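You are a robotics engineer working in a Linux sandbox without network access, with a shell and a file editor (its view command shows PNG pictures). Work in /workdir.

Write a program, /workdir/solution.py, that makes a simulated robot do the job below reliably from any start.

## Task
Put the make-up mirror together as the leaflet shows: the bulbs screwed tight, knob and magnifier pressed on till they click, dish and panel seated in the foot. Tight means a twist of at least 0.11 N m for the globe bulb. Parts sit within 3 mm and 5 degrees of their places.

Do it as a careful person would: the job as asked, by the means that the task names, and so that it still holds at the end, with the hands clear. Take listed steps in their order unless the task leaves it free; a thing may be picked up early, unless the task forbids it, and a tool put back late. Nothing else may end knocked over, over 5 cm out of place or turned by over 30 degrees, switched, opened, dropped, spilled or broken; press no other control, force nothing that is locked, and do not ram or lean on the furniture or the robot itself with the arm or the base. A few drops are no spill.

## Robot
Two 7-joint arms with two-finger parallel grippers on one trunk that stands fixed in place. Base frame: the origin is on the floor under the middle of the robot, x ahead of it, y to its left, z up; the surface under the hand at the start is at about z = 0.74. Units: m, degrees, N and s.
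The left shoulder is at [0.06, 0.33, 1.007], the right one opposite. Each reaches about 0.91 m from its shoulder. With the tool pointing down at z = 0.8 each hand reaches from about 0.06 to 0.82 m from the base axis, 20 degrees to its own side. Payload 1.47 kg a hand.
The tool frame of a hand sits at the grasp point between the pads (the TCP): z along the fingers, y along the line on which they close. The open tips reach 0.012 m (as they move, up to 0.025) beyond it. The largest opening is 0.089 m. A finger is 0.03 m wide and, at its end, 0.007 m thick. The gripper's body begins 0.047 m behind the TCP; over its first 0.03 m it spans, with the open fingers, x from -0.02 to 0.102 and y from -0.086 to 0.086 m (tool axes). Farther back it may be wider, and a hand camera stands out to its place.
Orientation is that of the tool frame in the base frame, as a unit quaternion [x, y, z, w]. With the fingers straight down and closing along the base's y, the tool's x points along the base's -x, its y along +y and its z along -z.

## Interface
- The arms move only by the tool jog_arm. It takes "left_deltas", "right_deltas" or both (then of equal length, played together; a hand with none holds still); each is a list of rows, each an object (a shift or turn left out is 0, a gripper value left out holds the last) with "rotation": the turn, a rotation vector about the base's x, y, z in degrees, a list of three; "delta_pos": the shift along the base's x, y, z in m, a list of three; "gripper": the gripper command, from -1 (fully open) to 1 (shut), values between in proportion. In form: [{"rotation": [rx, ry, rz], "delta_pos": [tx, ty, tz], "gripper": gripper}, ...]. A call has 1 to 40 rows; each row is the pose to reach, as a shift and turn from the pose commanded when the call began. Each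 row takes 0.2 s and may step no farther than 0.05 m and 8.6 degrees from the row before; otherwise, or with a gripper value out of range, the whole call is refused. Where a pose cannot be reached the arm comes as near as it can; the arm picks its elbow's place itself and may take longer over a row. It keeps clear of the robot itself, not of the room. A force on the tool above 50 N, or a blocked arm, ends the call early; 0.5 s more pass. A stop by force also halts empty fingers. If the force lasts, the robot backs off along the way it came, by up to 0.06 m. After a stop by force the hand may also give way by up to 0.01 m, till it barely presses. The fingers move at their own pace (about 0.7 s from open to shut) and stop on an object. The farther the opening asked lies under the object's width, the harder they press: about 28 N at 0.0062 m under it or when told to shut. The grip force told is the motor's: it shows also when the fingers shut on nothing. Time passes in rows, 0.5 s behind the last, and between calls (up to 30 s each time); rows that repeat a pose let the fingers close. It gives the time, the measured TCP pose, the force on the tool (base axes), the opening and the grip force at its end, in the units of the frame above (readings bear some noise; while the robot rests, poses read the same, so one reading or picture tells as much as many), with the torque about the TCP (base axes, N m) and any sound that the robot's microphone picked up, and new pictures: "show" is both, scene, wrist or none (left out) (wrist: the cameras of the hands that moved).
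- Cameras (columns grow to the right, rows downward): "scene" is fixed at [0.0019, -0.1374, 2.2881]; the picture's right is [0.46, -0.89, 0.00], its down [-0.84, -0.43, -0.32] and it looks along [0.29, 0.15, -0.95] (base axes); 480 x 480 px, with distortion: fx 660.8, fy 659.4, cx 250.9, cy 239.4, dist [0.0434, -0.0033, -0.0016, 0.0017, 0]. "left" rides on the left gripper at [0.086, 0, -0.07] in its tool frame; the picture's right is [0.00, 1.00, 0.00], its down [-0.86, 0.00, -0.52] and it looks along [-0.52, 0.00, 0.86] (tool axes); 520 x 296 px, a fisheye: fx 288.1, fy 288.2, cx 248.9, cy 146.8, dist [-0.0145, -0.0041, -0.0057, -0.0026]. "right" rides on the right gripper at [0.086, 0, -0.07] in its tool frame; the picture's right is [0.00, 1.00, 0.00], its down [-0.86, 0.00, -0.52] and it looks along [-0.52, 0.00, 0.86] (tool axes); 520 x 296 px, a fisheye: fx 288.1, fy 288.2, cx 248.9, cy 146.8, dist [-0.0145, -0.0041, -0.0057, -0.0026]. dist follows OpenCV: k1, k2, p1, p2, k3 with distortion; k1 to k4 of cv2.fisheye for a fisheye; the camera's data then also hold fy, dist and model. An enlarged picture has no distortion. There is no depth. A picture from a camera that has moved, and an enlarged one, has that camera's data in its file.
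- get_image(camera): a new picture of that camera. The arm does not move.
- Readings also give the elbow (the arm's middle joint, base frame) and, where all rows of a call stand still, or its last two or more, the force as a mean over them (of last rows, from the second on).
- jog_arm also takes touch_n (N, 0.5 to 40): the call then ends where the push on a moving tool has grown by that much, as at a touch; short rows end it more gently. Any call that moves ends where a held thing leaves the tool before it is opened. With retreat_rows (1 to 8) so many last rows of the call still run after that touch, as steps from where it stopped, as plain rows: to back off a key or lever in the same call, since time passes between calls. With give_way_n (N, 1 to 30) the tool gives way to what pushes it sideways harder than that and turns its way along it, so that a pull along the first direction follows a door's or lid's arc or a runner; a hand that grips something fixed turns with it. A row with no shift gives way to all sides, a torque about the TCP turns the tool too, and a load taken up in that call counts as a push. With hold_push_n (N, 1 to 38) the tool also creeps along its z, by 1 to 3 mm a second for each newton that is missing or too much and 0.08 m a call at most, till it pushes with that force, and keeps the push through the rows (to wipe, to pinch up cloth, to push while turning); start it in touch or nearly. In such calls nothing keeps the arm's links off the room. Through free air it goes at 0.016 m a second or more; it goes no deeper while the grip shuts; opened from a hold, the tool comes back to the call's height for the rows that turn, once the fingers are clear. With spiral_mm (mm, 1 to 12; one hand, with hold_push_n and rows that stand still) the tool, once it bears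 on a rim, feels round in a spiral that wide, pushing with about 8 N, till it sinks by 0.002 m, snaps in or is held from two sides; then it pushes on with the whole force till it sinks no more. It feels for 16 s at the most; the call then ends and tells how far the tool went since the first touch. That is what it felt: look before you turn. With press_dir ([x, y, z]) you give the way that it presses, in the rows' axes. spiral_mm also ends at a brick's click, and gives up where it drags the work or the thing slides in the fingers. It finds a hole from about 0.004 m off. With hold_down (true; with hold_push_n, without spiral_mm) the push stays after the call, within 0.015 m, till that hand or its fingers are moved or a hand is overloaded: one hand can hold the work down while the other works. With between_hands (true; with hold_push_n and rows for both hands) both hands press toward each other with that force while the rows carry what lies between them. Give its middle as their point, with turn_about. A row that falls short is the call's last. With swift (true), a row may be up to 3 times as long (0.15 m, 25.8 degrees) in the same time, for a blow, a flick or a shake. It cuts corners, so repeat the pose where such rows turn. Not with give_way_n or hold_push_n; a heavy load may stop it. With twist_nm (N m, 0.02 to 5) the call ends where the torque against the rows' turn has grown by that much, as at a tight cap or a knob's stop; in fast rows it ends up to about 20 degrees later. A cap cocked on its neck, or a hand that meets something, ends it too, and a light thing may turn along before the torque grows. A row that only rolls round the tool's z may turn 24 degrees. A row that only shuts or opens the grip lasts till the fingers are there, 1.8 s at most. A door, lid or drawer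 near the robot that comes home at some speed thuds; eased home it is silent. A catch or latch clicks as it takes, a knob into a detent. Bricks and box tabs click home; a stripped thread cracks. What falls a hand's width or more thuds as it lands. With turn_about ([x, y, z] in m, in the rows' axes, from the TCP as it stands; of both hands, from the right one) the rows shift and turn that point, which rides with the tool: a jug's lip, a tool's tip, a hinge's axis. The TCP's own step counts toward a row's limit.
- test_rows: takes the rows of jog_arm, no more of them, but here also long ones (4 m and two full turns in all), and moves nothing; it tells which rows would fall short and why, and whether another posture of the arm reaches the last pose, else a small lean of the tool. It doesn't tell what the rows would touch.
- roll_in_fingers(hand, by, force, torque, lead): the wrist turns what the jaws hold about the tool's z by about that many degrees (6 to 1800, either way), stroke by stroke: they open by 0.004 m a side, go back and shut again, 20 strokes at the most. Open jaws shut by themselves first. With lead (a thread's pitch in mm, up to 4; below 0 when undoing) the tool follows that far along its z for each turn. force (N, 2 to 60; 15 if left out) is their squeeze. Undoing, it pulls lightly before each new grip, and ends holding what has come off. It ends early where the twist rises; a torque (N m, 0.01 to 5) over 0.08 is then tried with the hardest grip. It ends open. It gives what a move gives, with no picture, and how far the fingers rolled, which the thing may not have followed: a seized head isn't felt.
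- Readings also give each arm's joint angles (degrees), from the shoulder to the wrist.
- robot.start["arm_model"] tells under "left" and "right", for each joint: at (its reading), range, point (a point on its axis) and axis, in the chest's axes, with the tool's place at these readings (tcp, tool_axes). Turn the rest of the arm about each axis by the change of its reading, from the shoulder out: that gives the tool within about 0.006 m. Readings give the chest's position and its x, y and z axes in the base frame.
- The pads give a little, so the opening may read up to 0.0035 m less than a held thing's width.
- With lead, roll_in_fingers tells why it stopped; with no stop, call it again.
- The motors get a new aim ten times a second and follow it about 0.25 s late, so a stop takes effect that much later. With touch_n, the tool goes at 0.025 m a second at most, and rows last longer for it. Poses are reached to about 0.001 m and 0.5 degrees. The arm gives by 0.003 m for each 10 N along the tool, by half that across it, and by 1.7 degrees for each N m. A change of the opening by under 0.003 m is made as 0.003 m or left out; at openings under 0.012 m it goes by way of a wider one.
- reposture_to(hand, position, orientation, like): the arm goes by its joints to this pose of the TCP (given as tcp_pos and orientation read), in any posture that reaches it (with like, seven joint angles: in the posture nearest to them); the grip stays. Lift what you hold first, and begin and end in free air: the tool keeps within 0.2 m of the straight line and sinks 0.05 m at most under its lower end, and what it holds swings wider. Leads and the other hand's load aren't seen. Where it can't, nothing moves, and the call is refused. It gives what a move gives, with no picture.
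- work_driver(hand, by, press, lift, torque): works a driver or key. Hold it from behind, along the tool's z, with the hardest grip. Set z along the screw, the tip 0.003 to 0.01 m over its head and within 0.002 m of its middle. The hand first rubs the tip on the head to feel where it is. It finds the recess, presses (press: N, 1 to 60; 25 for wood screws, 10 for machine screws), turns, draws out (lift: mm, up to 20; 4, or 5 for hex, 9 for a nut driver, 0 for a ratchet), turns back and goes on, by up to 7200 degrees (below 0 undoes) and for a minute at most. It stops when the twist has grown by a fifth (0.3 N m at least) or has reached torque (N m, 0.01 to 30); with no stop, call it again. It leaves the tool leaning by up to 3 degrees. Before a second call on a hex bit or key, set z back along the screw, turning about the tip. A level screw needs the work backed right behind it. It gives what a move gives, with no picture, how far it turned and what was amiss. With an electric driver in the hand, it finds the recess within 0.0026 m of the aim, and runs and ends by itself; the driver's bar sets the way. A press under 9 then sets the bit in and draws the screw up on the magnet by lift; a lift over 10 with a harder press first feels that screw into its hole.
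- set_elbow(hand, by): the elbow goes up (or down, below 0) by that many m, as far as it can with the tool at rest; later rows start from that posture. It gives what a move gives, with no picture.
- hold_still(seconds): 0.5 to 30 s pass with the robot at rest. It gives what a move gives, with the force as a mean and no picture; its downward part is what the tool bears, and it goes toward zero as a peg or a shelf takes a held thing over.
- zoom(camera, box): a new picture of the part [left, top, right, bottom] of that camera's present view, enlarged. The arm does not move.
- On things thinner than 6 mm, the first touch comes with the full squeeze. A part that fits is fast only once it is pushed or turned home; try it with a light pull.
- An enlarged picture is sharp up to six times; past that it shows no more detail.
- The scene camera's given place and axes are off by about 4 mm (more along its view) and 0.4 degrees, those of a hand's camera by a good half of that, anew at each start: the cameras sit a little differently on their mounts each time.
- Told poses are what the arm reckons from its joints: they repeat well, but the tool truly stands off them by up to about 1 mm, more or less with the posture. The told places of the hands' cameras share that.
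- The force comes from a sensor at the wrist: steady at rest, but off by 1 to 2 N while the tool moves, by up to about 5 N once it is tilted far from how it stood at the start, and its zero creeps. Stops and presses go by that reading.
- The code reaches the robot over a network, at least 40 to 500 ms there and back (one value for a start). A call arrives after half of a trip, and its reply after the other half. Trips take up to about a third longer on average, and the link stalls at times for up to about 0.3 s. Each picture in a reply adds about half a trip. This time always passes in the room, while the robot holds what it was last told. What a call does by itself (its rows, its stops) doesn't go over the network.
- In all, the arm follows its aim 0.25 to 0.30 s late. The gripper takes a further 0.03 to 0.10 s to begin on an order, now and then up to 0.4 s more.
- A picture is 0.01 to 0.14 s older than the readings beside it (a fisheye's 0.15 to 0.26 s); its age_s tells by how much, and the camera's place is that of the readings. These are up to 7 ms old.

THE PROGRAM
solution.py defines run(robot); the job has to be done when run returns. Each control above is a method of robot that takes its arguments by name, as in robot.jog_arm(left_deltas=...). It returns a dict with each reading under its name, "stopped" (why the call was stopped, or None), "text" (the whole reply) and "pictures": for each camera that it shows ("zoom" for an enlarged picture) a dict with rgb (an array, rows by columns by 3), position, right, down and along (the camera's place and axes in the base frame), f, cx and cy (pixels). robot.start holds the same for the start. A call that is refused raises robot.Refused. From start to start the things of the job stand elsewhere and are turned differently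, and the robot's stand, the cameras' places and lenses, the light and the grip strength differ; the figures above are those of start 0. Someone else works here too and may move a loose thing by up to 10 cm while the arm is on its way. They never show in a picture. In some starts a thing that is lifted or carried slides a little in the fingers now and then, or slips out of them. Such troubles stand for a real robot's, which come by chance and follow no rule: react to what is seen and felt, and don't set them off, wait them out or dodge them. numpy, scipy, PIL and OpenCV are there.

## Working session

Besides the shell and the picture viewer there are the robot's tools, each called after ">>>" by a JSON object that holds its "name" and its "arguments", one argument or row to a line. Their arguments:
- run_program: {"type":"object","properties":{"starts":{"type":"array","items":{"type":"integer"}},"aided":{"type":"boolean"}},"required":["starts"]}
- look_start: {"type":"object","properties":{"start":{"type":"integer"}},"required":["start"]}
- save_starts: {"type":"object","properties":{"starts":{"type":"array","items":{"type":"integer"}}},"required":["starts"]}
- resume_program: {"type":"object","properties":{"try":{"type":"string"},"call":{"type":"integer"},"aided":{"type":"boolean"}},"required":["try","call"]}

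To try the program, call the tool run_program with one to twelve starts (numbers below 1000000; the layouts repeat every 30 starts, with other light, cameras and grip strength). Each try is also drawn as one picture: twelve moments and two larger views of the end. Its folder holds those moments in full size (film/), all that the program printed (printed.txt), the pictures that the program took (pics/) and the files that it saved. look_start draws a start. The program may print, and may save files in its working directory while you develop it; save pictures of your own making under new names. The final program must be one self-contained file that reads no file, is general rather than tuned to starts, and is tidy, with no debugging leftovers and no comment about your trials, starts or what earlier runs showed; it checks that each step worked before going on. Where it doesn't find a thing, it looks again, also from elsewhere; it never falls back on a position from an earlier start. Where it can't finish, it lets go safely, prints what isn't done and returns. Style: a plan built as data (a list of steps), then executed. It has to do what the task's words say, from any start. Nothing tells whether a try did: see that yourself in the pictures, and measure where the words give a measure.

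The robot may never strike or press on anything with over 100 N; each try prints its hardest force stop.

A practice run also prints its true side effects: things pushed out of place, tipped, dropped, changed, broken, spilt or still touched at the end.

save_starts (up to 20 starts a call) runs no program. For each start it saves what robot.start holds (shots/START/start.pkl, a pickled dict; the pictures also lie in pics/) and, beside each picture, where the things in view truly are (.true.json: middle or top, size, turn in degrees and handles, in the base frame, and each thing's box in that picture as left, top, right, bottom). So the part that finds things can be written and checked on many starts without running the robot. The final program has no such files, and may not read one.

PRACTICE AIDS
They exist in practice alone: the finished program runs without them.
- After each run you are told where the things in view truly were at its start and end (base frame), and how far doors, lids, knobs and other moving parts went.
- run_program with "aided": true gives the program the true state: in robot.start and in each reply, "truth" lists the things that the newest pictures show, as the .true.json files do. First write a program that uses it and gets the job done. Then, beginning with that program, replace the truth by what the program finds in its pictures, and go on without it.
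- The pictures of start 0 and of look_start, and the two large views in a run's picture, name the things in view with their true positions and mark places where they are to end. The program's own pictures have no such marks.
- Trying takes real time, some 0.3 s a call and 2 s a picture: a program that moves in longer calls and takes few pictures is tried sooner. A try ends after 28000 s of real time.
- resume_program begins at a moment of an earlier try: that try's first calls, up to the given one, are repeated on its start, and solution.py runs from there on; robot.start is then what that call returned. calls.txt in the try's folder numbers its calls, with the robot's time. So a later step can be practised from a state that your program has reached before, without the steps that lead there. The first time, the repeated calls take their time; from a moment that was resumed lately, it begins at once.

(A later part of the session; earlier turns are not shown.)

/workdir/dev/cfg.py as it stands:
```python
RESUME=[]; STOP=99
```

```bash
cd /workdir/dev; cat src/50_room.py src/60_looking.py
```

```text
# ------------------------------------------------------------------------------- the room

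ON_SHAFT = Pose(SHAFT + 0.019 * Z)                      # seats in the foot's frame
IN_RECESS = Pose(RECESS + 0.018 * Z)
IN_SLOT = Pose([0, 0.005, 0.122], axes(-Y, X))
ON_PEG = Pose(PEG + 0.014 * Z)                          # in the panel's frame
THREAD_DOWN = axes(-Z, X)
STANDING = 0.0225                                       # of a globe's middle above the holder


class Thing:
    """A thing in the room. Where a hand or another thing carries it, it goes along with that."""

    def __init__(self, kind):
        self.kind, self.name = kind, kind.name
        self.carrier = self.local = None
        self.lost = True
        self.home = False       # whether it is fast in its place on the mirror
        self.turned = 0.0       # how far a bulb has been screwed in
        self.lay = None         # its pose when it was picked up
        self.snaps = 0          # how many catches had been heard before it was put on

    @property
    def pose(self):
        return self.local if self.carrier is None else self.carrier.pose @ self.local

    def put(self, pose, carrier=None):
        self.local = pose if carrier is None else carrier.pose.inv() @ pose
        self.carrier, self.lost = carrier, False

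    def lose(self):
        self.put(self.pose)
        self.lost = True

    def solids(self, grown=0.0):
        return [] if self.lost else [solid.moved(self.pose, grown) for solid in self.kind.body]

    def corners(self, margin=0.012):
        """The corners of a box round it, for framing a picture."""
        points = self.pose(self.kind.balls()[:, :3])
        margin += 0.015 * (self.kind is BULB)
        return lattice(*zip(points.min(axis=0) - margin, points.max(axis=0) + margin))


class Room:
    """What is known of the table and the things on it, and how to find them in pictures."""

    def __init__(self):
        kinds = TRAY, PANEL, FOOT, LEAFLET, KNOB, DISH, MAGNIFIER, *[BULB] * 6
        self.things = [Thing(kind) for kind in kinds]
        self.tray, self.panel, self.foot, self.leaflet = self.things[:4]
        self.knob, self.dish, self.magnifier, *self.bulbs = self.things[4:]
        self.foam = Thing(FOAM)
        self.wall = -0.5        # the y of the wall on the right

    def missing(self):
        return [thing for thing in self.things if thing.lost]

    def bodies(self, skip=(), grown=0.0):
        return [solid for thing in (*self.things, self.foam) if thing not in skip
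                for solid in thing.solids(grown)]

    def solids(self, skip=()):
        """All that an arm has to keep clear of, with allowance for what is not found yet."""
        back = 0.75 if self.tray.lost else self.tray.pose.p[0] + 0.36
        top = TABLE + 0.058 * any(thing.local is None for thing in self.things)
        fixed = [block((0.2, 1.5), (-1, 1.2), (0, top)), block((back, 2), (-1, 1.2), (0, 2)),
                 block((-0.5, 1.5), (-1.5, self.wall), (0, 2))]
        if self.leaflet.lost:
            fixed.append(block((back - 0.16, 2), (-0.25, 0.45), (0, 1.01)))
        return fixed + self.bodies(skip)

    def clearances(self, thing, poses, skip=()):
        """How near the thing would come to any other at each of these poses."""
        skip = [thing, *skip, *[other for other in self.things if other.carrier is thing]]
        solids, own = self.bodies(skip), thing.kind.balls()
        points = np.vstack([carried(other.pose, other.kind.balls()) for other in self.things
                            if other not in skip and not other.lost])
        return np.array([min(gap(carried(pose, own), solids),
                             gap(carried(pose.inv(), points), thing.kind.body)) for pose in poses])

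    def floor_at(self, point):
        """The height of what a small thing would lie on there."""
        column = lattice([point[0]], [point[1]], np.arange(TABLE + 0.0475, TABLE, -0.001))
        solids = self.tray.solids()[:2] + self.foam.solids() + self.foot.solids()[:1]
        return max([z + 0.0005 for solid in solids for z in column[solid.distance(column) < 0, 2]],
                   default=TABLE)

    def loose(self):
        """The small parts that lie about."""
        return [thing for thing in self.things if thing.kind.small
                and not (thing.lost or thing.carrier or self.stands(thing))]

    def neighbours(self, thing):
        """The small parts that lie near a thing, the nearest first."""
        near = {other: distance(other.pose.p, thing.pose.p) for other in self.loose()}
        return [other for other in sorted(near, key=near.get) if 0 < near[other] < 0.1]

    def holes(self):
        """Where the middles of the globes are when bulbs stand in the holder."""
        return self.tray.pose(HOLES + STANDING * Z)

    def stands(self, bulb):
        return np.linalg.norm(self.holes() - bulb.pose.p, axis=1).min() < 0.007

    def set_down(self, kind, pose, view):
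        """Slides a guess along the line of sight till it rests on what is under it."""
        ray = pose.p - view.camera.p

        def at(height):
            return pose.shifted(ray * (height - pose.p[2]) / ray[2])

        if kind is GLOBE:
            standing = at(self.holes()[0, 2])
            if np.linalg.norm(self.holes() - standing.p, axis=1).min() < 0.007:
                return standing
        return at((self.floor_at(pose.p) if kind.small else TABLE) + kind.height)

    def identify(self, thing, view, around, span, screens, expected=False):
        """The pose of a thing that lies within span of a place in the view, or None. Where it
        is expected, the hand may hide more of it and shade its colours."""
        kind = GLOBE if thing.kind is BULB else thing.kind
        facing, turns = (-90, 40) if kind is LEAFLET else (0, 30 if kind is TRAY else 180)
        slack = [0.005, 0.005, 0, 0, 0, 5 if kind.period else 0]
        guesses, good = kind.scan(view, flat(around, facing), span, turns, 4, screens), []
        if expected:
            guesses.append(flat(thing.pose.p, azimuth_of(thing.pose.x)))
        for guess in guesses:
            found = fit(kind, self.set_down(kind, guess, view), [view], slack, 0.003, screens)
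            colours = kind.colour_match(view, found.pose, screens)
            colours += expected * 5 * max(0.0, found.match - kind.least[0])
            if (found.seen > (0.3 if expected else 0.55) and colours > kind.least[1]
                    and found.match > kind.least[0] * (0.85 if expected else 1)):
                good.append(found)
        if not good:
            return None
        pose = max(good, key=lambda found: found.evidence).pose
        return Pose(pose.p, THREAD_DOWN) if kind is GLOBE else pose

    def orient(self, bulb, before, views, screens):
        """Finds which way the thread of a lying bulb points, and tells whether it is a bulb at
        all; before is how it was last seen."""
        slack = [0.003, 0.003, 0.008 if len(views) > 1 else 0, 0, 0, 0]
        middle = fit(GLOBE, Pose(bulb.pose.p), views, slack, 0.003, screens).pose.p
        guesses = [Pose(middle, before)]
        for rise in (0, -19, -50, -85):
            if middle[2] + 0.0325 * heading(0, rise)[2] > self.floor_at(middle) - 0.003:
                around = [Pose(middle, axes(heading(azimuth, rise), heading(azimuth + 90)))
                          for azimuth in range(0, 360, 12)]
                around.sort(key=lambda pose: -sum(BULB.colour_match(view, pose) for view in views))
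                guesses += around[:5]
        slack = [0.002, 0.002, 0.002, 8, 8, 0]
        found = max((fit(BULB, guess, views, slack, 0.002, screens) for guess in guesses),
                    key=lambda found: found.evidence)
        bulb.put(Pose(middle, found.pose.R))
        return found.match > 0.55

    def find_wall(self, view):
        """The table ends at the wall on the right: sees how far its wood goes."""
        xs, ys = self.tray.pose.p[0] + np.linspace(-0.1, 0.1, 21), np.arange(-0.44, -0.7, -0.005)
        grid = lattice(xs, ys, [TABLE])
        wood = COLOURS["wood"](*view.colours(grid.reshape(len(xs), len(ys), 3), 0.003))
        wood = (wood * view.shows(grid).reshape(wood.shape)).mean(axis=0) > 0.4
        self.wall = min(self.wall, ys[np.argmin(wood)] + 0.012)

# -------------------------------------------------------------------------------- looking

VIEWPOINTS = [      # the hand, where its camera goes and what it looks at
    ("left", (0.33, 0.36), (0.44, 0.36)), ("right", (0.33, -0.2), (0.45, -0.2)),
    ("left", (0.38, 0.24), (0.64, 0.14)), ("right", (0.48, -0.2), (0.58, -0.22)),
    ("right", (0.36, 0.04), (0.48, 0.08)), ("right", (0.25, -0.26), (0.3, -0.3)),
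    ("left", (0.45, 0.4), (0.58, 0.36)), ("right", (0.5, -0.05), (0.7, 0.0)),
    ("right", (0.45, -0.3), (0.62, -0.38)), ("right", (0.27, 0.0), (0.3, 0.08))]
EYE_LEVEL = 1.16


class Job:
    """The two arms, the room and how far the work has come."""

    def __init__(self, robot):
        self.room = Room()
        self.left, self.right = (Arm(robot, side, self.room) for side in ("left", "right"))
        self.left.other, self.right.other = self.right, self.left
        self.work_place = None      # where the foot is to stand
        self.foot_placed = False    # whether it has been stood there
        self.steadied = False       # whether the left hand holds the mirror by its top
        self.unloaded = None        # the force that this hand read before it took hold
        self.in_socket = {}         # the bulb that each socket has taken
        reach = np.vstack([self.right.chain.link_balls(self.right.q),
                           carried(self.right.pose, self.right.balls())])
        self.room.wall = min(self.room.wall, (reach[:, 1] - reach[:, 3]).min() - 0.012)

    def screens(self, arm, thing):
        """What may stand between this arm's camera and the thing."""
        carried_along = [other for other in self.room.things if other.carrier is thing]
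        low = [self.room.foam, self.room.tray]
        return (self.room.bodies([thing, *low, *carried_along], 0.002) + arm.other.solids()
                + [solid for other in carried_along for solid in other.solids(0.001)])

    def look(self, arm, thing, earlier=()):
        """Finds a lying thing again in an enlarged picture of where it should be."""
        view, screens, before = arm.view(thing.corners()), self.screens(arm, thing), thing.pose
        pose = self.room.identify(thing, view, before.p, 0.012, screens, expected=True)
        if pose:
            turns = np.arange(0, 360, thing.kind.period or 360)
            thing.put(min((pose @ flat((0, 0, 0), by) for by in turns),
                          key=lambda option: angle_between(option.x, before.x)))
        if not pose or thing.kind is BULB and not (
                self.room.stands(thing) or self.room.orient(thing, before.R, [*earlier, view], screens)):
            thing.lose()
            raise Trouble(f"the {thing.name} is not where it was")
        return view

    def sight(self, arm, thing, views, slack, drifts=()):
        """The best fit of a thing that is held or mounted: where it is thought to be, unless a
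        wider search, also from places to which it may have drifted, matches clearly better."""
        screens = self.screens(arm, thing)
        close = fit(thing.kind, thing.pose, views, slack, 0.001, screens)
        wide = max((fit(thing.kind, guess, views, slack, max(slack[:3]), screens)
                    for guess in (thing.pose, *drifts)), key=lambda found: found.evidence)
        return wide if wide.match > close.match + 0.04 else close

    def measure(self, arm, thing, views, slack, drifts=()):
        """Corrects the pose of a thing that is held or mounted, from pictures."""
        found = self.sight(arm, thing, views, slack, drifts)
        if found.match < 0.5:
            if thing in (self.room.foot, self.room.tray):
                thing.lose()
            raise Trouble(f"the {thing.name} is not seen clearly")
        thing.put(found.pose, thing.carrier)

    def confirm(self, arm, thing):
        """Makes sure that a part sits where it has been put."""
        found = self.sight(arm, thing, [arm.view(thing.corners())], [0.003, 0.003, 0.001, 1, 1, 2])
        if found.match < 0.45 or distance(found.pose.p, thing.pose.p) > 0.004:
            thing.lose()
            raise Trouble(f"the {thing.name} does not sit in its place")

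    def check_hand(self, arm):
        """Makes sure that the hand still holds its thing, and sees how that sits in it."""
        thing = arm.held
        if not arm.holds():
            raise Trouble(f"the {thing.name} has left the fingers")
        pose, across = thing.pose, arm.pose.y
        drifts = [pose.shifted(-by * Z) for by in (0.005, 0.01)]
        drifts += [pose.turned(across, by, pose.p) for by in (-12, 12)]
        slack = [0.003, 0.003, 0.003, 4, 4, 2 * bool(thing.kind.period)]
        self.measure(arm, thing, [arm.view(thing.corners())], slack, drifts)


def search(job):
    """Looks from one place after another till nothing is missing."""
    room = job.room
    near = [("left" if thing is room.panel else "right", thing.pose.p[:2] - [0.1, 0], thing.pose.p[:2])
            for thing in room.missing() if thing.local]
    for side, place, target in near + VIEWPOINTS:
        arm = getattr(job, side)
        if not room.missing() or side == "left" and (job.steadied or arm.held):
            continue
        if abs(place[1] - arm.other.pose.p[1]) < 0.36 and not (job.steadied or arm.other.held):
            arm.other.park()
        try:
            arm.aim_camera(np.array([*target, TABLE]),
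                           [(30 * np.hypot(x, y), np.array([place[0] + x, place[1] + y, EYE_LEVEL]))
                            for x, y in ((0, 0), (-0.08, 0), (0, -0.1), (0, 0.1), (-0.1, -0.15))])
        except NoRoom:
            continue
        if arm.wood is None:
            arm.calibrate()
            arm.wood = arm.view().wood
        view = arm.view()
        if arm is job.right and not room.tray.lost:
            room.tray.put(room.identify(room.tray, view, room.tray.pose.p, 0.1, job.screens(arm, room.tray))
                          or room.tray.pose)
        take_stock(job, arm, view, target)
        if arm is job.right and not room.tray.lost:
            room.find_wall(view)
    names = [thing.name for thing in room.missing()]
    if names:
        for thing in room.loose():      # one of them may have been taken for another
            thing.lose()
        raise Trouble("not found: " + ", ".join(names))


def look_over(job, thing):
    """Looks at a lying part from aside, and at what lies round it, since bulbs roll."""
    arm, middle = job.right, thing.pose.p
    across = azimuth_of(thing.pose.z) + 90 if thing.kind is BULB else 180
    arm.aim_camera(middle, [(abs(off) / 40 + (rise - 55) / 15 * (thing.kind is BULB),
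                             middle + 0.24 * heading(across + side + off, rise))
                            for side, off, rise in product((0, 180), (0, 35, -35), (55, 75))],
                   range(0, 360, 45))
    whole = arm.view()
    for other in job.room.neighbours(thing):
        if whole.shows(other.corners(0)).mean() > 0.7:
            with suppress(Trouble):
                job.look(arm, other)
    take_stock(job, arm, whole, middle[:2])
    if job.room.missing():
        raise Trouble(f"the {job.room.missing()[0].name} is not where it was")
    return job.look(arm, thing)


def take_stock(job, arm, view, target):
    """Finds as many of the missing things as show in a picture; small ones may also have come
    to lie on the foot or on the panel's rest."""
    room, absent = job.room, set()
    for thing in room.missing():
        kind, screens = thing.kind, job.screens(arm, thing)
        if kind in absent or kind.small and (room.tray.lost or arm is job.left):
            continue
        areas = [([*target, TABLE + kind.height + 0.012 * (kind is BULB)],
                  (0.42, 0.3) if kind is LEAFLET else (0.25, 0.32))]
        areas += [([*base.pose.p[:2], room.floor_at(base.pose.p) + kind.height], 0.1)
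                  for base in (room.foot, room.foam) if kind.small and thing.local and not base.lost]
        pose = next(filter(None, (room.identify(thing, view, *area, screens) for area in areas)), None)
        if pose:
            thing.put(pose)
            if kind.small and not (kind is BULB and room.stands(thing)):
                with suppress(Trouble):
                    job.look(arm, thing)
        if thing.lost:
            absent.add(kind)
    if room.foam.lost and not room.panel.lost:
        room.foam.put(room.panel.pose)
```

```bash
cd /workdir/dev; cat src/70_handling.py src/90_plan.py dev.py
```

```text
# ------------------------------------------------------------------------------- handling

WIDTHS = {KNOB: 0.025, DISH: 0.034, MAGNIFIER: 0.052, BULB: 0.033}


def corrected(job, arm, target, pose, earlier=()):
    """Looks at the target once more and returns the pose, planned for it, as it has to be now."""
    planned = target.pose
    job.look(arm, target, earlier)
    now, is_round = target.pose, not target.kind.period
    if not is_near(planned, now, 0.005, 15 if is_round else 4):
        raise Trouble(f"the {target.name} lies otherwise than it did")
    return pose.shifted(now.p - planned.p) if is_round else now @ planned.inv() @ pose


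def reach(arm, goal, thing):
    """Feels its way to the goal, on which nothing is to be met."""
    arm.aim = arm.pose
    if arm.touch(goal.p - arm.pose.p, 5) and distance(goal.p, arm.pose.p) > 0.002:
        raise Trouble(f"the fingers met something on their way to the {thing.name}")


def close_on(arm, thing, near, grip, width):
    """Goes on from the near pose to the grip and takes hold of the thing there."""
    arm.settle_at(grip.shifted(near))
    reach(arm, grip, thing)
    try:
        arm.grip(width)
    except Trouble:
        thing.lose()
        raise
    thing.lay = thing.pose
    arm.take_over(thing)


def take(job, thing, grips, earlier=()):
    """Picks a small part up with the right hand, in the best of the ways that grips offers."""
    arm = job.right
    widths = [WIDTHS[thing.kind]] + [0.052] * (thing.kind is DISH)
    for width, spare in product(widths, (0.014, 0.007)):
        try:
            _, near, grip = arm.go(grips(job, thing, width), width + spare, [thing])
        except NoRoom:
            continue
        reach(arm, near, thing)
        close_on(arm, thing, near.p - grip.p, corrected(job, arm, thing, grip, earlier), width)
        arm.shift(0.02 * Z, step=0.01)
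        return arm.withdraw()
    raise NoRoom(f"there is no room to grip the {thing.name}")


def fetch(job, thing, grips):
    """Picks a small part up; lays its neighbours aside first if they leave no room."""
    earlier = [] if job.room.stands(thing) else [look_over(job, thing)]
    for neighbour in job.room.neighbours(thing):
        try:
            return take(job, thing, grips, earlier)
        except NoRoom:
            with suppress(NoRoom):
                take(job, neighbour, steep_grips if neighbour.kind is BULB else flat_grips)
        if job.right.held:
            lay_down(job)
    take(job, thing, grips, earlier)


def lay_down(job):
    """Lays what the right hand holds on a free part of the table, tilted as it lay; a bulb with
    room for the hand behind its globe."""
    arm, room, thing = job.right, job.room, job.right.held
    job.check_hand(arm)
    places = [Pose([*room.tray.pose.p[:2] + (x, y), TABLE + thing.kind.height + 0.001],
                   turn(Z, by) @ thing.lay.R)
              for x, y, by in product(np.arange(-0.06, 0.22, 0.03), np.arange(-0.26, 0.02, 0.03),
                                      range(0, 360, 45))]
    options, hand, solids = [], hand_balls(0.047), room.solids([thing])
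    for place, free in zip(places, room.clearances(thing, places)):
        grip = place @ thing.local.inv()
        later = leaning_grip(place, max(20, angle_between(place.z, -Z) - 36), 1, 0.006)
        if free > 0.012 and place.p[1] > room.wall + 0.1:
            cramped = thing.kind is BULB and gap(carried(later, hand), solids[1:]) < 0.008
            options.append((100 * max(0.0, 0.045 - free) + 5 * cramped, [grip.shifted(0.04 * Z), grip]))
    grip = arm.go(options)[-1]
    arm.settle_at(grip.shifted(0.006 * Z))
    arm.touch(-0.009 * Z, 2.5, step=0.001)
    arm.release()
    arm.withdraw()


def way_in(grip, back=None):
    """The poses by which a grip is reached: to look from, to feel on from, and the grip."""
    back = -grip.z if back is None else back
    return [grip.shifted(0.065 * back), grip.shifted(0.03 * back), grip]


def flat_grips(job, thing, width):
    """Grips from above, the deeper and the more central the better."""
    if thing.kind is DISH:
        azimuths = azimuth_of(thing.pose.x) + np.array([0, 180]) + 90 * (width > 0.04)
    else:
        azimuths = range(0, 360, 15)
    deepest = {KNOB: 0.0125, DISH: 0.014, MAGNIFIER: 0.0105}[thing.kind]
    for azimuth, less, aside, across in product(azimuths, (0, 0.003, 0.0055),
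                                                (0, 0.005, -0.005, 0.01, -0.01), (0, 0.002, -0.002)):
        offset = Pose([aside, across, deepest - less - fingertip(width)])
        yield (400 * less + 4e4 * aside ** 2 + 800 * abs(across),
               way_in(Pose(thing.pose.p, axes(-Z, heading(azimuth))) @ offset))


def upright_grips(job, bulb, width):
    """Grips of a standing bulb along its axis, or leaning a little where it is cramped."""
    for azimuth, lean in product(range(0, 360, 15), (0, 7, -7, 14, -14)):
        R = turn(heading(azimuth + 90), lean) @ axes(-Z, heading(azimuth))
        yield 0.3 * abs(lean), way_in(Pose(bulb.pose.p, R) @ Pose(-GLOBE_IN_HAND))


def leaning_grip(bulb, lean, side, low, swing=0, roll=0):
    """A grip of a lying bulb from behind its globe, near the lower corner of the pads."""
    azimuth = azimuth_of(bulb.z)
    R = (turn(Z, swing) @ turn(heading(azimuth), roll)
         @ axes(heading(azimuth, lean - 90), side * heading(azimuth, lean)))
    return Pose(bulb.p, R) @ Pose([side * low, 0, -0.014 - low / 2])


def into_holder(room, in_hand, drops=(0.003,)):
    """The ways to stand a bulb that sits so in the hand into a free hole of the holder; it is let
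    go so far above its rest as one of the drops says."""
    taken = [bulb.pose.p for bulb in room.bulbs if not bulb.carrier]
    for hole, azimuth, drop in product(room.holes(), range(0, 360, 30), drops):
        if all(distance(hole, middle) > 0.02 for middle in taken):
            grip = Pose(hole + drop * Z, axes(-Z, heading(azimuth))) @ in_hand.inv()
            near_mirror = max(0.0, 0.1 - gap(balls_at(hole), room.panel.solids(), 0.1))
            yield (40 * near_mirror + 700 * drop,
                   [grip.shifted(0.04 * Z), grip.shifted(-0.02 * grip.z), grip])


def leaning_grips(job, bulb, width):
    """Grips of a lying bulb from which it can be stood into the holder."""
    tilt = angle_between(bulb.pose.z, -Z)
    hand, solids = hand_balls(width + 0.007), job.room.solids([bulb])
    for (off_axis, side), low, swing, roll in product(
            ((0, 1), (20, 1), (30, 1), (38, 1), (45, 1), (20, -1), (40, -1), (50, -1), (58, -1)),
            (0.003, 0.006, 0.009), (0, 13, -13), (0, 15, -15)):
        grip = leaning_grip(bulb.pose, tilt - off_axis, side, low, swing, roll)
        if (tilt - off_axis > -10 and gap(carried(grip, hand), solids, 0.002) > 0.001
                and any(gap(carried(poses[-1], hand), solids, 0.003) > 0.002
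                        for _, poses in into_holder(job.room, grip.inv() @ bulb.pose))):
            cost = 0.04 * off_axis + (side < 0) + 0.05 * (abs(swing) + abs(roll)) + 150 * low
            yield cost, way_in(grip, unit(Z - grip.z))


def steep_grips(job, bulb, width):
    """Steep grips of a lying bulb, only good for laying it down elsewhere. Rolled and shallow,
    they keep one finger above a rim beside the bulb."""
    for lean, side, low, swing, roll, less in product(
            (0, 15, -15, -30), (1, -1), (0.003, 0.009), (0, 13, -13), (0, 15, -15, 24, -24), (0, 1)):
        grip = leaning_grip(bulb.pose, lean, side, low, swing, roll)
        grip = grip.shifted(-less * (0.007 - low / 2) * grip.z)
        yield 0.03 * (abs(lean) + abs(swing) + abs(roll)) + 100 * low + 2 * less, way_in(grip)


def stand_up(job, bulb):
    """Moves a lying bulb into the holder, where it can be gripped along its axis."""
    arm, room, tray = job.right, job.room, job.room.tray
    try:
        if arm.held is not bulb:
            take(job, bulb, leaning_grips, [look_over(job, bulb)])
        job.check_hand(arm)
        _, behind, grip = arm.go(into_holder(room, bulb.local, (0.003, 0.006)))
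    except NoRoom:
        if arm.held is not bulb:
            fetch(job, bulb, steep_grips)
        return lay_down(job)
    seat = tray.pose.inv() @ grip @ bulb.local
    job.measure(arm, tray, [arm.view()], [0.004, 0.004, 0, 0, 0, 2])
    job.check_hand(arm)
    if insert(arm, tray.pose @ seat, -Z, STANDING + 0.01 - seat.p[2], 2.5) > 0.003:
        raise Trouble("the bulb does not go into the holder")
    arm.release(by=0.007)
    arm.line(behind, step=0.01)
    arm.withdraw()
    bulb.put(Pose(tray.pose([*seat.p[:2], STANDING]), THREAD_DOWN))


def insert(arm, seat, way, lead, force):
    """Feeds what the hand holds into a seat whose mouth lies lead before it. If it sticks there,
    pushes harder and then feels round for the mouth. Returns by how much it stays short."""
    def short():
        return (seat.p - arm.held.pose.p) @ way

    arm.settle_at((seat @ arm.held.local.inv()).shifted(-(lead + 0.004) * way))
    free = arm.force
    arm.touch((lead + 0.007) * way, force, step=0.001 + lead / 30)
    if short() > 0.0015:
        arm.push(8, rows=int(5 + 400 * lead), press_dir=way.tolist())
        if short() > max(0.0025, lead - 0.003):
            arm.push(9, rows=3, spiral_mm=4, press_dir=way.tolist())
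        arm.bear(free - 3 * way, 2.0)
    return short()

# ------------------------------------------------------------------------------- the plan

@dataclass
class Step:
    name: str
    action: callable
    arguments: tuple = ()


PLAN = [
    Step("find the parts", search),
    Step("stand the foot facing the robot", place_foot),
    Step("put the knob on its shaft", put_on_foot, ("knob", ON_SHAFT, 0.008, 0.002)),
    Step("press the knob till it clicks", press_home, ("knob",)),
    Step("seat the dish", put_on_foot, ("dish", IN_RECESS, 0.006, 0.0)),
    Step("seat the panel", seat_panel),
    Step("steady the mirror", steady),
    *[Step(f"screw in bulb {i + 1}", fit_bulb, (socket,)) for i, socket in enumerate((2, 5, 1, 4, 0, 3))],
    Step("put the magnifier on its peg", put_on_peg),
    Step("press the magnifier till it clicks", press_home, ("magnifier",)),
    Step("take the hands away", clear_hands)]
ATTEMPTS = 8


def free_hands(job):
    """Notes what has left the fingers, and brings the hands back into free air."""
    job.right.rest()
    for arm in (job.right, job.left)[:2 - job.steadied]:
        if arm.held and not arm.holds():
            arm.held.lose()
            arm.held = None
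        if not arm.held and arm.holds():
            arm.release()
        arm.withdraw()


def put_down(job):
    for arm in (job.right, job.left):
        if arm.held is job.room.foot:
            set_foot_down(arm, arm.held.pose)
        elif arm.held is job.room.panel:
            lay_panel_back(job)
        elif arm.held:
            lay_down(job)


def recover(job):
    """After a trouble: frees the hands and looks for what is missing or may have moved."""
    free_hands(job)
    search(job)
    foot = job.room.foot
    if job.steadied:
        if not job.right.held:
            steady(job)
    elif job.foot_placed and foot.carrier is not job.room.panel:
        if foot.carrier or not is_near(foot.pose, job.work_place, 0.02, 8):
            place_foot(job)


def attempt(job, step):
    """Does a step; after a trouble it tries again, and then prefers other ways."""
    arms = job.left, job.right
    for arm in arms:
        arm.failed = []
    for trial in range(ATTEMPTS):
        try:
            if trial:
                recover(job)
            step.action(job, *step.arguments)
            return True
        except Trouble as trouble:
            print(f"{step.name}: {trouble}")
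            for arm in arms:
                arm.failed += [arm.chosen] * bool(arm.chosen)
                arm.chosen = None
    return False


def give_up(job):
    """Puts down whatever the hands hold and takes them away."""
    for action in (free_hands, put_down, clear_hands):
        with suppress(Trouble):
            action(job)


def run(robot):
    job = Job(robot)
    for number, step in enumerate(PLAN):
        if not attempt(job, step):
            give_up(job)
            print("Not done: " + "; ".join(step.name for step in PLAN[number:-1]))
            return
    print("The mirror is put together.")


# ======== development harness (not part of the final program)
import pickle as _pk, sys as _sys, types as _ty, time as _tm, os as _os, traceback as _tb
_LOG = open('log.txt', 'w', buffering=1)
_N = [0, 0.0]; _TR = [None]
def _log(*a): _LOG.write(' '.join(map(str, a)) + '\n')
def _f(v, k=4): return '[' + ' '.join(f'{x:.{k}f}' for x in np.ravel(v)) + ']'
_call0 = Arm.call
def _call(self, control, **k):
    try: r = _call0(self, control, **k)
    except Trouble as e:
        _log('   REFUSED', e, _f(np.degrees(self.q), 0), _f(k.get('like', []), 0), _f(k.get('position', []), 3)); raise
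    _TR[0] = r.get('truth', _TR[0])
    _N[0] += 1; _N[1] = r.get('clock', _N[1])
    if control in ('jog_arm', 'reposture_to'):
        ex = [l[:200] for l in r['text'].split('\n') if l and not l.startswith(('left_', 'right_', 'chest', 'clock', 'stops so')) and 'allow a turn' not in l and 'as much as was asked' not in l] + ['STOP'] * bool(r['stopped'])
        o = {a: (round(b, 3) if isinstance(b, float) else b) for a, b in k.items() if a not in ('hand', 'position', 'orientation', 'like', 'left_deltas', 'right_deltas', 'press_dir')}
        _log(f'   .{_N[0]} {_N[1]:.0f}s {self.side[0]} {control[:3]}', _f(self.pose.p), f'w{self.opening:.4f} F', _f(self.force, 1), f'Tz{self.torque @ self.pose.z:.2f}', _f(np.degrees(self.q), 0) if control[0] == 'r' else f'j7 {np.degrees(self.q[6]):.0f}', o or '', *ex)
    return r
Arm.call = _call
def _overlay(name, views, thing):
    for i, v in enumerate(views):
        im = (255 * (v.rgb[..., ::-1] / 255) ** .7).astype(np.uint8).copy()
        P, T = thing.kind.outline(v, thing.pose); body = thing.kind.body; P = thing.pose(P); P = P[v.shows(P, [b.moved(thing.pose) for b in body])]
        for p in v.pixels(P): cv2.circle(im, (int(p[0] * 16), int(p[1] * 16)), 14, (0, 255, 0), -1, cv2.LINE_AA, 4)
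        cv2.imwrite(f'v{_N[0]:04d}_{name}_{thing.name}{i}.jpg', im)
_fit0 = fit; _last = []
def fit(outline, guess, views, *a, **k):
    f = _fit0(outline, guess, views, *a, **k); _last.append((f, views)); del _last[:-20]; return f
def _wrap(name):
    f0 = getattr(Job, name)
    def f(self, arm, thing, *a, **k):
        before = thing.pose; del _last[:]; ok = 'FAIL'
        try:
            r = f0(self, arm, thing, *a, **k); ok = ''; return r
        finally:
            d = (arm.pose.R.T if thing.carrier is arm else np.eye(3))
            _log(f'  {name} {ok} #{_N[0]} {thing.name}', _f(thing.pose.p), 'd', _f(1000 * d @ (thing.pose.p - before.p), 1), 'rot', _f(d @ before.turn_to(thing.pose), 1) if thing.kind.period else _f(thing.pose.z, 2), 'm', _f([x[0].match for x in _last[:6]], 2), 'seen', _f([x[0].seen for x in _last[:1]], 2))
            if _last:
                _overlay(name + ok, _last[-1][1], thing)
                _pk.dump(dict(before=(before.p, before.R), after=(thing.pose.p, thing.pose.R), held=thing.carrier is arm, truth=_TR[0], views=[dict(png=cv2.imencode('.png', v.picture['rgb'])[1], pic={k: x for k, x in v.picture.items() if k != 'rgb'}, tool=(v.tool.p, v.tool.R), opening=v.opening, lens=(arm.lens.p, arm.lens.R), wood=v.wood) for v in _last[-1][1]]), open(f'p{_N[0]:04d}_{name}_{thing.name}.pkl', 'wb'))
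    setattr(Job, name, f)
_wrap('look'); _wrap('measure'); _wrap('confirm')
_rate0 = Arm.rate
def _rate(self, options, *a, **k):
    t = _tm.time(); options = list(options); r = _rate0(self, options, *a, **k)
    if len(options) > 40 or r[0] > 8: _log(f'  rate {_sys._getframe(1).f_back and _sys._getframe(2).f_code.co_name} {len(options)} options cost {r[0]:.1f} {_tm.time() - t:.1f}s', *([_f(r[1][-1].z, 2), _f(r[1][-1].x, 2)] if r[1] else []))
    return r
Arm.rate = _rate
_stock0 = take_stock
def take_stock(job, arm, view, target):
    t = _tm.time(); m = job.room.missing(); _stock0(job, arm, view, target)
    if m: _log(f'  stock {_tm.time() - t:.0f}s wall {job.room.wall:.3f}', *[f'{x.name} {_f(x.pose.p, 3)} {azimuth_of(x.pose.z if x.kind is BULB else x.pose.x):.0f}' for x in m if not x.lost])
_i0 = insert
def insert(arm, seat, way, lead, force):
    n = _N[0]; s = _i0(arm, seat, way, lead, force); d = arm.held.pose.p - seat.p
    _log(f'  insert {arm.held.name} lead {lead:.3f} short {1000 * s:.1f} lateral', _f(1000 * (d - (d @ way) * way), 1), 'calls', _N[0] - n); return s
_t0 = tighten
def tighten(job, bulb, socket):
    _t0(job, bulb, socket); _log(f'  tight after {bulb.turned:.0f}')
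def print(*a): _log('!!', *a); _sys.stdout.write(' '.join(map(str, a)) + '\n')
_KINDS = {n: v for n, v in globals().items() if isinstance(v, Kind)}
def _io(robot, name, job=None):
    m = _ty.ModuleType(Job.__module__); m.__dict__.update(globals()); keep = _sys.modules.get(Job.__module__); _sys.modules[Job.__module__] = m
    class P(_pk.Pickler):
        def persistent_id(s, o): return 'robot' if o is robot else next((n for n, v in _KINDS.items() if v is o), None) if isinstance(o, Kind) else None
    class U(_pk.Unpickler):
        def persistent_load(s, i): return robot if i == 'robot' else _KINDS[i]
        def find_class(s, mod, n): return globals()[n] if n in globals() and isinstance(globals()[n], type) and not mod.startswith(('numpy', 'scipy')) else super().find_class(mod, n)
    try:
        if job is None: return U(open(name, 'rb')).load()
        P(open(name, 'wb')).dump(job)
    finally:
        if keep: _sys.modules[Job.__module__] = keep
exec(open('/workdir/dev/cfg.py').read())
_run0, _attempt0, _Job0 = run, attempt, Job
def attempt(job, step):
    i = PLAN.index(step)
    if RESUME and not RESUME[1] <= i <= (RESUME[2:] or [99])[0] or i > STOP: return True
    _io(job.right.robot, f'state{i}.pkl', (job, _N[0]))
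    _log(f'== step {i} {step.name} at call {_N[0]} {_N[1]:.0f}s real {_tm.time() - _T0:.0f}')
    return _attempt0(job, step)
def run(robot):
    global _T0
    _T0 = _tm.time()
    global RESUME
    if RESUME:
        saved = [(r, *_io(robot, f'/workdir/runs/{r[0]}/state{r[1]}.pkl')) for r in RESUME]
        RESUME, job, _N[0] = min(saved, key=lambda s: distance(s[1].right.pose.p, robot.start['right_tcp_pos']) + distance(s[1].left.pose.p, robot.start['left_tcp_pos']))
        def init(self, robot):
            self.__dict__.update(job.__dict__)
            for a in (self.left, self.right): a.read(robot.start)
        Job.__init__ = init
    try: _run0(robot)
    except Exception: _log(_tb.format_exc()); raise
    _log(f'== end {_N[0]} calls {_N[1]:.0f}s real {_tm.time() - _T0:.0f}')
```

```bash
cd /workdir/dev; cat src/80_steps.py
```

```text
# ------------------------------------------------------------------------------- the steps

FOOT_GRIP = 0.0645      # from the slot to the front face
GLOBE_IN_HAND = np.array([0, 0, 0.015])
AT_MOUTH = 0.03         # how far a globe is from the panel where its thread begins
PITCH = 0.0025
TIGHT = 0.19            # N m; the task asks for 0.11


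def bulb_grip(panel, socket, roll=0.0, turned=0.0):
    """The hand on the axis of a bulb in its socket; at no roll the camera is on top."""
    globe = panel(socket + (AT_MOUTH - PITCH * turned / 360) * Z)
    return Pose(globe, turn(-panel.z, roll) @ axes(-panel.z, Z)) @ Pose(-GLOBE_IN_HAND)


def find_work_place(job):
    """A free place where the mirror faces the robot and the right hand reaches every socket."""
    room, hand = job.room, hand_balls(0.04)
    nearest = max(0.42, room.tray.pose.p[0] - 0.055)
    places = [flat([x, y, TABLE + FOOT.height], yaw) for x, y, yaw in product(
        np.arange(nearest, 0.67, 0.015), np.arange(-0.1, 0.26, 0.008), (-90, -80, -70, -60))]
    staying = [room.tray, room.foam, room.leaflet, room.magnifier]
    staying += [bulb for bulb in room.bulbs if not room.stands(bulb)]
    staying = [solid for thing in staying for solid in thing.solids()]
    rated = []
    for place, free in zip(places, room.clearances(room.foot, places)):
        panel = place @ IN_SLOT
        if free > 0.01 and distance(place(RECESS)[:2], job.right.chain.points[0, :2]) < 0.695:
            lowest = [min(gap(carried(bulb_grip(panel, socket, roll), hand), staying, 0.02)
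                          for roll in (-90, -60, -30, 0)) for socket in SOCKETS[[0, 3]]]
            behind = gap(carried(place, FOOT.balls()), room.leaflet.solids(), 0.04)
            holder = gap(carried(panel.inv(), balls_at(room.holes())), PANEL.body, 0.1)
            rated.append((100 * max(0.0, 0.025 - free) + 150 * (0.04 - sum(lowest))
                          + 70 * (0.04 - behind) + 80 * (0.1 - holder) + 4 * abs(place.p[0] - 0.5)
                          + 0.01 * (azimuth_of(place.x) + 90), place))
    best, tried = (np.inf, None), []
    for cost, place in sorted(rated, key=lambda option: option[0]):
        if len(tried) < 30 and all(distance(place.p, other.p) > 0.025
                                   or angle_between(place.x, other.x) > 15 for other in tried):
            tried.append(place)
            for socket in SOCKETS[[0, 3, 2]]:
                if cost < best[0]:
                    grips = [bulb_grip(place @ IN_SLOT, socket, roll) for roll in (-100, -55, -10)]
                    cost += job.right.posture([grips[0].shifted(-0.04 * grips[0].z), *grips],
                                              [room.foot, room.panel, *room.bulbs])[0] / 2
            best = min(best, (cost, place), key=lambda option: option[0])
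    if best[1] is None:
        raise Trouble("there is no free place to build the mirror")
    return best[1]


def foot_paths(job):
    """Ways for the foot to its work place, as low as clears all else, each with its cost."""
    start, goal = job.room.foot.pose, job.work_place
    least = start.turn_to(goal)[2]
    for height, by in product((0.014, 0.03, 0.067), (least, least - 360 * np.sign(least))):
        shares = np.linspace(0, 1, 4 + int(abs(by) / 12))
        path = [flat([*(start.p + share * (goal.p - start.p))[:2], goal.p[2] + height],
                     azimuth_of(start.x) + share * by) for share in shares]
        if job.room.clearances(job.room.foot, path).min() > 0.007:
            yield 30 * height + abs(by) / 90, path + [goal]


def set_foot_down(arm, place):
    foot = arm.held
    place = flat([*place.p[:2], TABLE + FOOT.height], azimuth_of(place.x))
    arm.line(place.shifted(0.006 * Z) @ foot.local.inv(), step=0.006)
    arm.touch(-0.011 * Z, 8, step=0.001)
    arm.way_out = arm.pose.shifted(0.08 * Z)
    arm.release(by=0.006)
    foot.put(place)
    arm.withdraw()


def grip_foot(job):
    """Takes the foot by one finger in its slot, with a free hand that can carry it all the way."""
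    foot = job.room.foot
    job.work_place = find_work_place(job)
    in_foot = [Pose([0, -0.02475, fingertip(FOOT_GRIP) - 0.009], axes(-Z, side * X))
               for side in (1, -1)]
    options = [(cost, way_in(foot.pose @ grip) + [pose @ grip for pose in path])
               for (cost, path), grip in product(foot_paths(job), in_foot)]
    for arm in (job.left, job.right):
        if not arm.held:
            arm.other.park()
            with suppress(NoRoom):
                grip = corrected(job, arm, foot, arm.go(options, FOOT_GRIP + 0.006, [foot])[2])
                reach(arm, grip.shifted(0.02 * Z), foot)
                return close_on(arm, foot, 0.02 * Z, corrected(job, arm, foot, grip), FOOT_GRIP)
    raise NoRoom("no hand can carry the foot")


def place_foot(job):
    """Stands the foot where the mirror is built."""
    foot = job.room.foot
    if not foot.carrier:
        grip_foot(job)
    arm = foot.carrier
    paths = [[pose @ foot.local.inv() for pose in path]
             for _, path in sorted(foot_paths(job), key=lambda option: option[0])]
    poses = next(filter(arm.can_follow, paths), None)
    if poses is None:
        set_foot_down(arm, foot.pose)
        raise Trouble("there is no clear way for the foot")
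    arm.way_out = None
    arm.line(poses[0], step=0.006)
    arm.play([(a.toward(b, share), None) for a, b in zip(poses, poses[1:-1])
              for share in np.linspace(0, 1, 4 + int(distance(a.p, b.p) / 0.02))[1:]])
    set_foot_down(arm, job.work_place)
    job.look(arm, foot)
    if not is_near(foot.pose, job.work_place, 0.008, 5):
        raise Trouble("the foot is not at its work place")
    job.foot_placed = True
    if arm is job.left:
        arm.park()


def put_on_foot(job, name, seat, lead, rest):
    """Lowers the knob onto its shaft or the dish into its recess."""
    arm, foot, thing = job.right, job.room.foot, getattr(job.room, name)
    if thing.carrier is not foot:
        if arm.held is not thing:
            fetch(job, thing, flat_grips)
        job.check_hand(arm)
        grips = [foot.pose @ seat @ flat((0, 0, 0), by) @ thing.local.inv()
                 for by in range(0, 360, thing.kind.period or 30)]
        _, grip = arm.go([(0, [grip.shifted(0.035 * Z), grip]) for grip in grips])
        goal = corrected(job, arm, foot, grip) @ thing.local
        job.check_hand(arm)
        thing.snaps = arm.snaps
        if insert(arm, goal, -Z, lead, 4) > rest + 0.003:
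            raise Trouble(f"the {name} does not go into its place")
        arm.release(foot)
        thing.put(goal.shifted(rest * Z), foot)
        arm.withdraw()
    else:
        arm.aim_camera(thing.pose.p, [(0, thing.pose.p + 0.2 * heading(azimuth, 70))
                                      for azimuth in (180, 225, 270)])
    job.look(arm, foot)
    job.confirm(arm, thing)


def press_home(job, name):
    """Presses on a part with the shut fingertips, harder and harder, till it clicks."""
    arm, thing = job.right, getattr(job.room, name)
    face = thing.pose
    if arm.snaps == thing.snaps:
        tips = [Pose(face((fingertip(0) + 0.004) * Z), face.R @ axes(-Z, heading(azimuth)))
                for azimuth in range(0, 360, 30)]
        _, near = arm.go([(0, [pose.shifted(0.025 * face.z), pose]) for pose in tips], 0, [thing])
        if job.steadied:
            bear_down(job, 35)
        arm.settle_at(near)
        if not arm.touch(-0.014 * face.z, 3, step=0.001):
            raise Trouble(f"the {name} is not under the fingers")
        for force in (18, 25, 31, 35, 38):
            if arm.snaps == thing.snaps:
                arm.push(force)
        arm.withdraw()
    if arm.snaps == thing.snaps:
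        raise Trouble(f"the {name} does not click")
    thing.home = True


def hook(panel, tilt, slant, opening):
    """The left hand at the panel's left edge, slanting down, with that edge raised by tilt."""
    edge = np.array([0.07, 0.04, -0.018]) + 0.18 * heading(180, tilt)
    R = axes(heading(0, -slant), Y)
    up = heading(0, 90 - slant)
    return panel @ Pose(edge + up * opening / 2 + (0.035 - fingertip(opening)) * R[:, 2], R)


def raising(lying):
    """The poses and openings with which a finger under the panel's edge raises that edge."""
    return [(hook(lying, tilt, slant, opening), opening) for tilt, slant, opening in (
        (0, 35, 0.054), (3, 33, 0.054), (6, 27, 0.054), (9, 21, 0.054), (13, 15, 0.054),
        (13, 15, 0.044), (13, 15, 0.034), (13, 15, 0.024), (13, 15, 0.018))]


def way_up(lying):
    """The hand's way under the lying panel, and on with it till it is upright."""
    under = hook(lying, 0, 35, 0.054).shifted(-0.001 * Z)
    lifted = hook(lying, 0, 0, 0.018).shifted(0.24 * Z)
    return [under.shifted(0.07 * Z - 0.07 * under.z), under.shifted(-0.05 * under.z), under,
            lifted.shifted(-0.17 * Z), *[lifted.turned(lifted.z, by, lifted.p) for by in (0, 45, 90)]]


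def lift_panel(job):
    """Gets one finger under the panel's edge, raises that edge, grips it and stands the panel up."""
    arm, panel = job.left, job.room.panel
    job.right.park()
    arm.aim_camera(panel.pose.p, [(0, panel.pose.p + 0.3 * heading(180, 75))])
    job.look(arm, panel)
    arm.go([(0, way_up(panel.pose))], 0.054, [panel, job.room.foam])
    job.measure(arm, panel, [arm.view()], [0.004, 0.004, 0, 0, 0, 2])
    _, near, under, low, lifted, _, upright = way_up(panel.pose)
    arm.line(near)
    if arm.touch(under.p - arm.pose.p, 5) and distance(under.p, arm.pose.p) > 0.005:
        raise Trouble("the finger does not get under the panel")
    for pose, opening in raising(panel.pose)[1:]:
        arm.line(pose, step=0.004, swing=3, opening=opening)
    arm.grip(0.018)
    panel.lay = panel.pose
    arm.take_over(panel)
    panel.local, arm.way_out = hook(Pose(), 0, 0, 0.018).inv(), None
    arm.line(low, step=0.005, swing=3)
    arm.line(lifted, step=0.02)
    arm.line(upright, swing=6)


def lay_panel_back(job):
    arm, panel = job.left, job.room.panel
    hover, near, _, low, lifted, _, _ = way_up(panel.lay)
    arm.go([(0, [lifted, low])])
    arm.line(low, step=0.015)
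    for pose, opening in raising(panel.lay)[::-1]:
        arm.line(pose, step=0.004, swing=3, opening=opening)
    arm.held, arm.way_out = None, hover
    panel.put(panel.lay)
    arm.line(near, step=0.01)
    arm.withdraw()


def watch(job, target, azimuths):
    """A picture of the mirror by the right camera, from the front and a little above."""
    foot = job.room.foot.pose
    job.right.aim_camera(target, [(0.3 * i + abs(rise - 32) / 15 + abs(far - 0.3) * 20,
                                   target + far * heading(azimuth_of(-foot.y) + azimuth, rise))
                                  for (i, azimuth), rise, far
                                  in product(enumerate(azimuths), (32, 45), (0.3, 0.25))])
    return job.right.view(foot(lattice(both(0.12), both(0.06), [-0.02, 0.15])))


def seat_panel(job):
    arm, panel, foot = job.left, job.room.panel, job.room.foot
    if arm.held is not panel:
        lift_panel(job)
    if not arm.holds():
        raise Trouble("the panel has left the fingers")
    grip = foot.pose @ IN_SLOT @ panel.local.inv()
    arm.go([(0, [grip.shifted(0.05 * Z), grip])], skip=[foot])
    views = [watch(job, foot.pose(0.05 * Z), azimuths) for azimuths in ((10, 20, 30), (55, 45, 65))]
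    job.measure(job.right, foot, views, [0.004, 0.004, 0.001, 0, 0, 2])
    job.measure(job.right, panel, views, [0.01, 0.01, 0.004, 3, 3, 5])
    arm.settle_at((foot.pose @ IN_SLOT @ panel.local.inv()).shifted(0.034 * Z), step=0.01, swing=3)
    job.measure(job.right, panel, [job.right.view(foot.pose(lattice(both(0.12), both(0.06), [-0.02, 0.15])))],
                [0.002, 0.002, 0, 0, 0, 1])
    if insert(arm, foot.pose @ IN_SLOT, -Z, 0.026, 6) > 0.003:
        raise Trouble("the panel does not go into its slot")
    arm.way_out = arm.pose.shifted(-0.06 * arm.pose.z)
    arm.release(by=0.02)
    arm.withdraw()
    panel.put(foot.pose @ IN_SLOT)
    foot.put(foot.pose, panel)


def steady(job):
    """The left hand takes the mirror by its top and presses it lightly into the foot."""
    arm, panel = job.left, job.room.panel
    if not job.steadied:
        grip = panel.pose @ Pose([0, 0.108, -0.009], axes(-Y, -X))
        hover, grip = arm.go([(0, [grip.shifted(0.07 * Z), grip])], 0.045, [panel])
        if arm.touch(grip.p - arm.pose.p, 5):
            raise Trouble("the fingers met something on their way to the panel's top")
        job.unloaded = arm.force
        arm.grip(0.018)
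        job.steadied = True
    bear_down(job, 6)
    views = [watch(job, panel.pose(-0.03 * Y), azimuths) for azimuths in ((50, 40, 60), (10, 20, 30))]
    job.measure(job.right, panel, views, [0.003, 0.002, 0.003, 2, 2, 1],
                [panel.pose.shifted(-by * panel.pose.z) for by in (0.007, 0.014, 0.021)])


def bear_down(job, force):
    """The left hand presses the mirror straight down with that force."""
    job.left.bear(job.unloaded + force * Z, 2.5)


def start_bulb(job, socket):
    """Brings the bulb in hand to a socket and turns it till a light pull shows that it holds."""
    arm, panel = job.right, job.room.panel
    bulb = arm.held
    job.check_hand(arm)

    def options():
        for roll in range(0, 360, 15):
            grips = [bulb_grip(panel.pose, socket, roll + more) @ Pose(GLOBE_IN_HAND) @ bulb.local.inv()
                     for more in (0, 45, 90)]
            yield 1 - grips[1].x[2], [grips[0].shifted(0.025 * panel.pose.z), *grips]

    _, grip, _, _ = arm.go(options())
    mouth = panel.pose.inv() @ grip @ bulb.local
    job.measure(arm, panel, [arm.view(panel.pose(socket + lattice(both(0.05), both(0.05), [0])))],
                [0.003, 0.003, 0.0005, 0, 0, 0])
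    job.check_hand(arm)
    inward, free = -panel.pose.z, arm.force
    for _ in range(2):
        if insert(arm, panel.pose @ mouth, inward, 0.004, 2.5) > 0.003:
            raise Trouble("the bulb does not go into its socket")
        arm.bear(free - 3 * inward)
        arm.line(arm.aim.turned(inward, 90, bulb.pose.p).shifted(0.0006 * inward), swing=6)
        if is_caught(arm, inward, free):
            arm.bear(free)
            arm.release(panel, by=0.007)
            bulb.turned = 90.0
            return bulb
        arm.line(arm.aim.turned(inward, -90, bulb.pose.p), swing=6)
    raise Trouble("the bulb's thread does not take")


def is_caught(arm, inward, free):
    """Pulls lightly at what the hand holds, and tells whether that stays where it is."""
    begin = arm.pose.p
    for by in (0.003, 0.002, 0.002, 0.002):
        arm.shift(-by * inward, step=0.001)
        if (arm.force - free) @ inward > 2.5:
            return True
        if (begin - arm.pose.p) @ inward > 0.004:
            break
    return False


def stroke_range(job, bulb, socket):
    """The rolls between which the hand can turn at this socket."""
    arm, panel = job.right, job.room.panel.pose
    now = bulb_grip(panel, socket).turn_to(arm.pose) @ -panel.z
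    hand, solids = hand_balls(0.04), arm.obstacles([bulb])
    ends = []
    for way in (-5, 5):
        by = 0
        while abs(np.degrees(arm.q[6]) + by + way) < 170 and min(
                gap(carried(bulb_grip(panel, socket, now + by + way, turned), hand), solids)
                for turned in (0, 1080)) > 0.003:
            by += way
        ends.append(now + by)
    low, high = ends
    if high - low < 35:
        raise NoRoom("the hand has no room to turn the bulb")
    low = np.clip(now - 90, low, max(low, high - 175))
    return now, low, min(high, low + 175)


def tighten(job, bulb, socket):
    """Screws a started bulb in, stroke by stroke, till the twist shows that it is tight."""
    arm, panel = job.right, job.room.panel.pose
    inward = -panel.z

    def grip(roll):
        return bulb_grip(panel, socket, roll, min(bulb.turned, 1080))

    if distance(arm.pose.p, grip(0).p) > 0.015:
        arm.go([(0, [grip(roll).shifted(-0.04 * inward), grip(roll), grip(roll + 60)])
                for roll in range(-150, 91, 30)], 0.04, [bulb])
    roll, low, high = stroke_range(job, bulb, socket)
    arm.way_out = grip(roll).shifted(-0.05 * inward)
    while bulb.turned < 1600:
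        arm.line(grip(roll))
        arm.play([(arm.aim.turned(arm.aim.z, by, arm.aim.p), None)
                  for by in np.linspace(0, low - roll, 2 + int(abs(low - roll) / 20))[1:]])
        arm.grip(WIDTHS[BULB])
        slack, begin = arm.torque @ inward, arm.q[6]
        slow = bulb.turned + high - low > 750
        goal = bulb_grip(panel, socket, high - 10, min(bulb.turned + high - low, 1080))
        reply = arm.line(goal, swing=3 if slow else 8, twist_nm=0.08 if slow else 0.15)
        for _ in range(5 * bool(reply["stopped"])):
            if slack - arm.torque @ inward < TIGHT:
                arm.line(arm.aim.turned(inward, 2, arm.aim.p))
        twist, by = slack - arm.torque @ inward, np.degrees(arm.q[6] - begin)
        bulb.turned, roll = bulb.turned + by, low + by
        arm.open(0.04)
        arm.way_out = grip(roll).shifted(-0.05 * inward)
        if twist >= TIGHT:
            arm.withdraw()
            if bulb.turned < 700:
                raise Trouble("the bulb jams before it is home")
            bulb.put(bulb_grip(panel, socket, 0, 1080) @ Pose(GLOBE_IN_HAND), job.room.panel)
            bulb.home = True
            return
    raise Trouble("the bulb does not get tight")


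def fit_bulb(job, number):
    arm, room, socket = job.right, job.room, SOCKETS[number]
    while number not in job.in_socket:
        bulb = arm.held or min((bulb for bulb in room.bulbs if not bulb.carrier),
                               key=lambda bulb: (not room.stands(bulb), -bulb.pose.p[1]))
        if not arm.held and room.stands(bulb):
            fetch(job, bulb, upright_grips)
        elif not arm.held or angle_between(bulb.local.z, Z) > 18:
            stand_up(job, bulb)
        else:
            job.in_socket[number] = start_bulb(job, socket)
    tighten(job, job.in_socket[number], socket)


def put_on_peg(job):
    arm, panel, thing = job.right, job.room.panel, job.room.magnifier
    if arm.held is not thing:
        fetch(job, thing, flat_grips)
    job.check_hand(arm)
    grips = [panel.pose @ ON_PEG @ flat((0, 0, 0), by) @ thing.local.inv() for by in range(0, 360, 5)]
    _, grip = arm.go([(1 - grip.x[2], [grip.shifted(0.045 * panel.pose.z), grip]) for grip in grips])
    seat = panel.pose.inv() @ grip @ thing.local
    job.measure(arm, panel, [arm.view()], [0.003, 0.003, 0.0005, 0, 0, 0])
    job.check_hand(arm)
    bear_down(job, 22)
    thing.snaps = arm.snaps
    if insert(arm, panel.pose @ seat, -panel.pose.z, 0.007, 4) > 0.0045:
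        raise Trouble("the magnifier does not go onto its peg")
    arm.push(15)
    arm.release(panel, by=0.007)
    arm.withdraw()


def clear_hands(job):
    job.right.withdraw()
    job.right.park()
    if job.steadied:
        bear_down(job, 3)
        job.left.release(by=0.025)
        job.left.way_out, job.steadied = job.left.pose.shifted(0.07 * Z), False
    job.left.withdraw()
    job.left.park()
```

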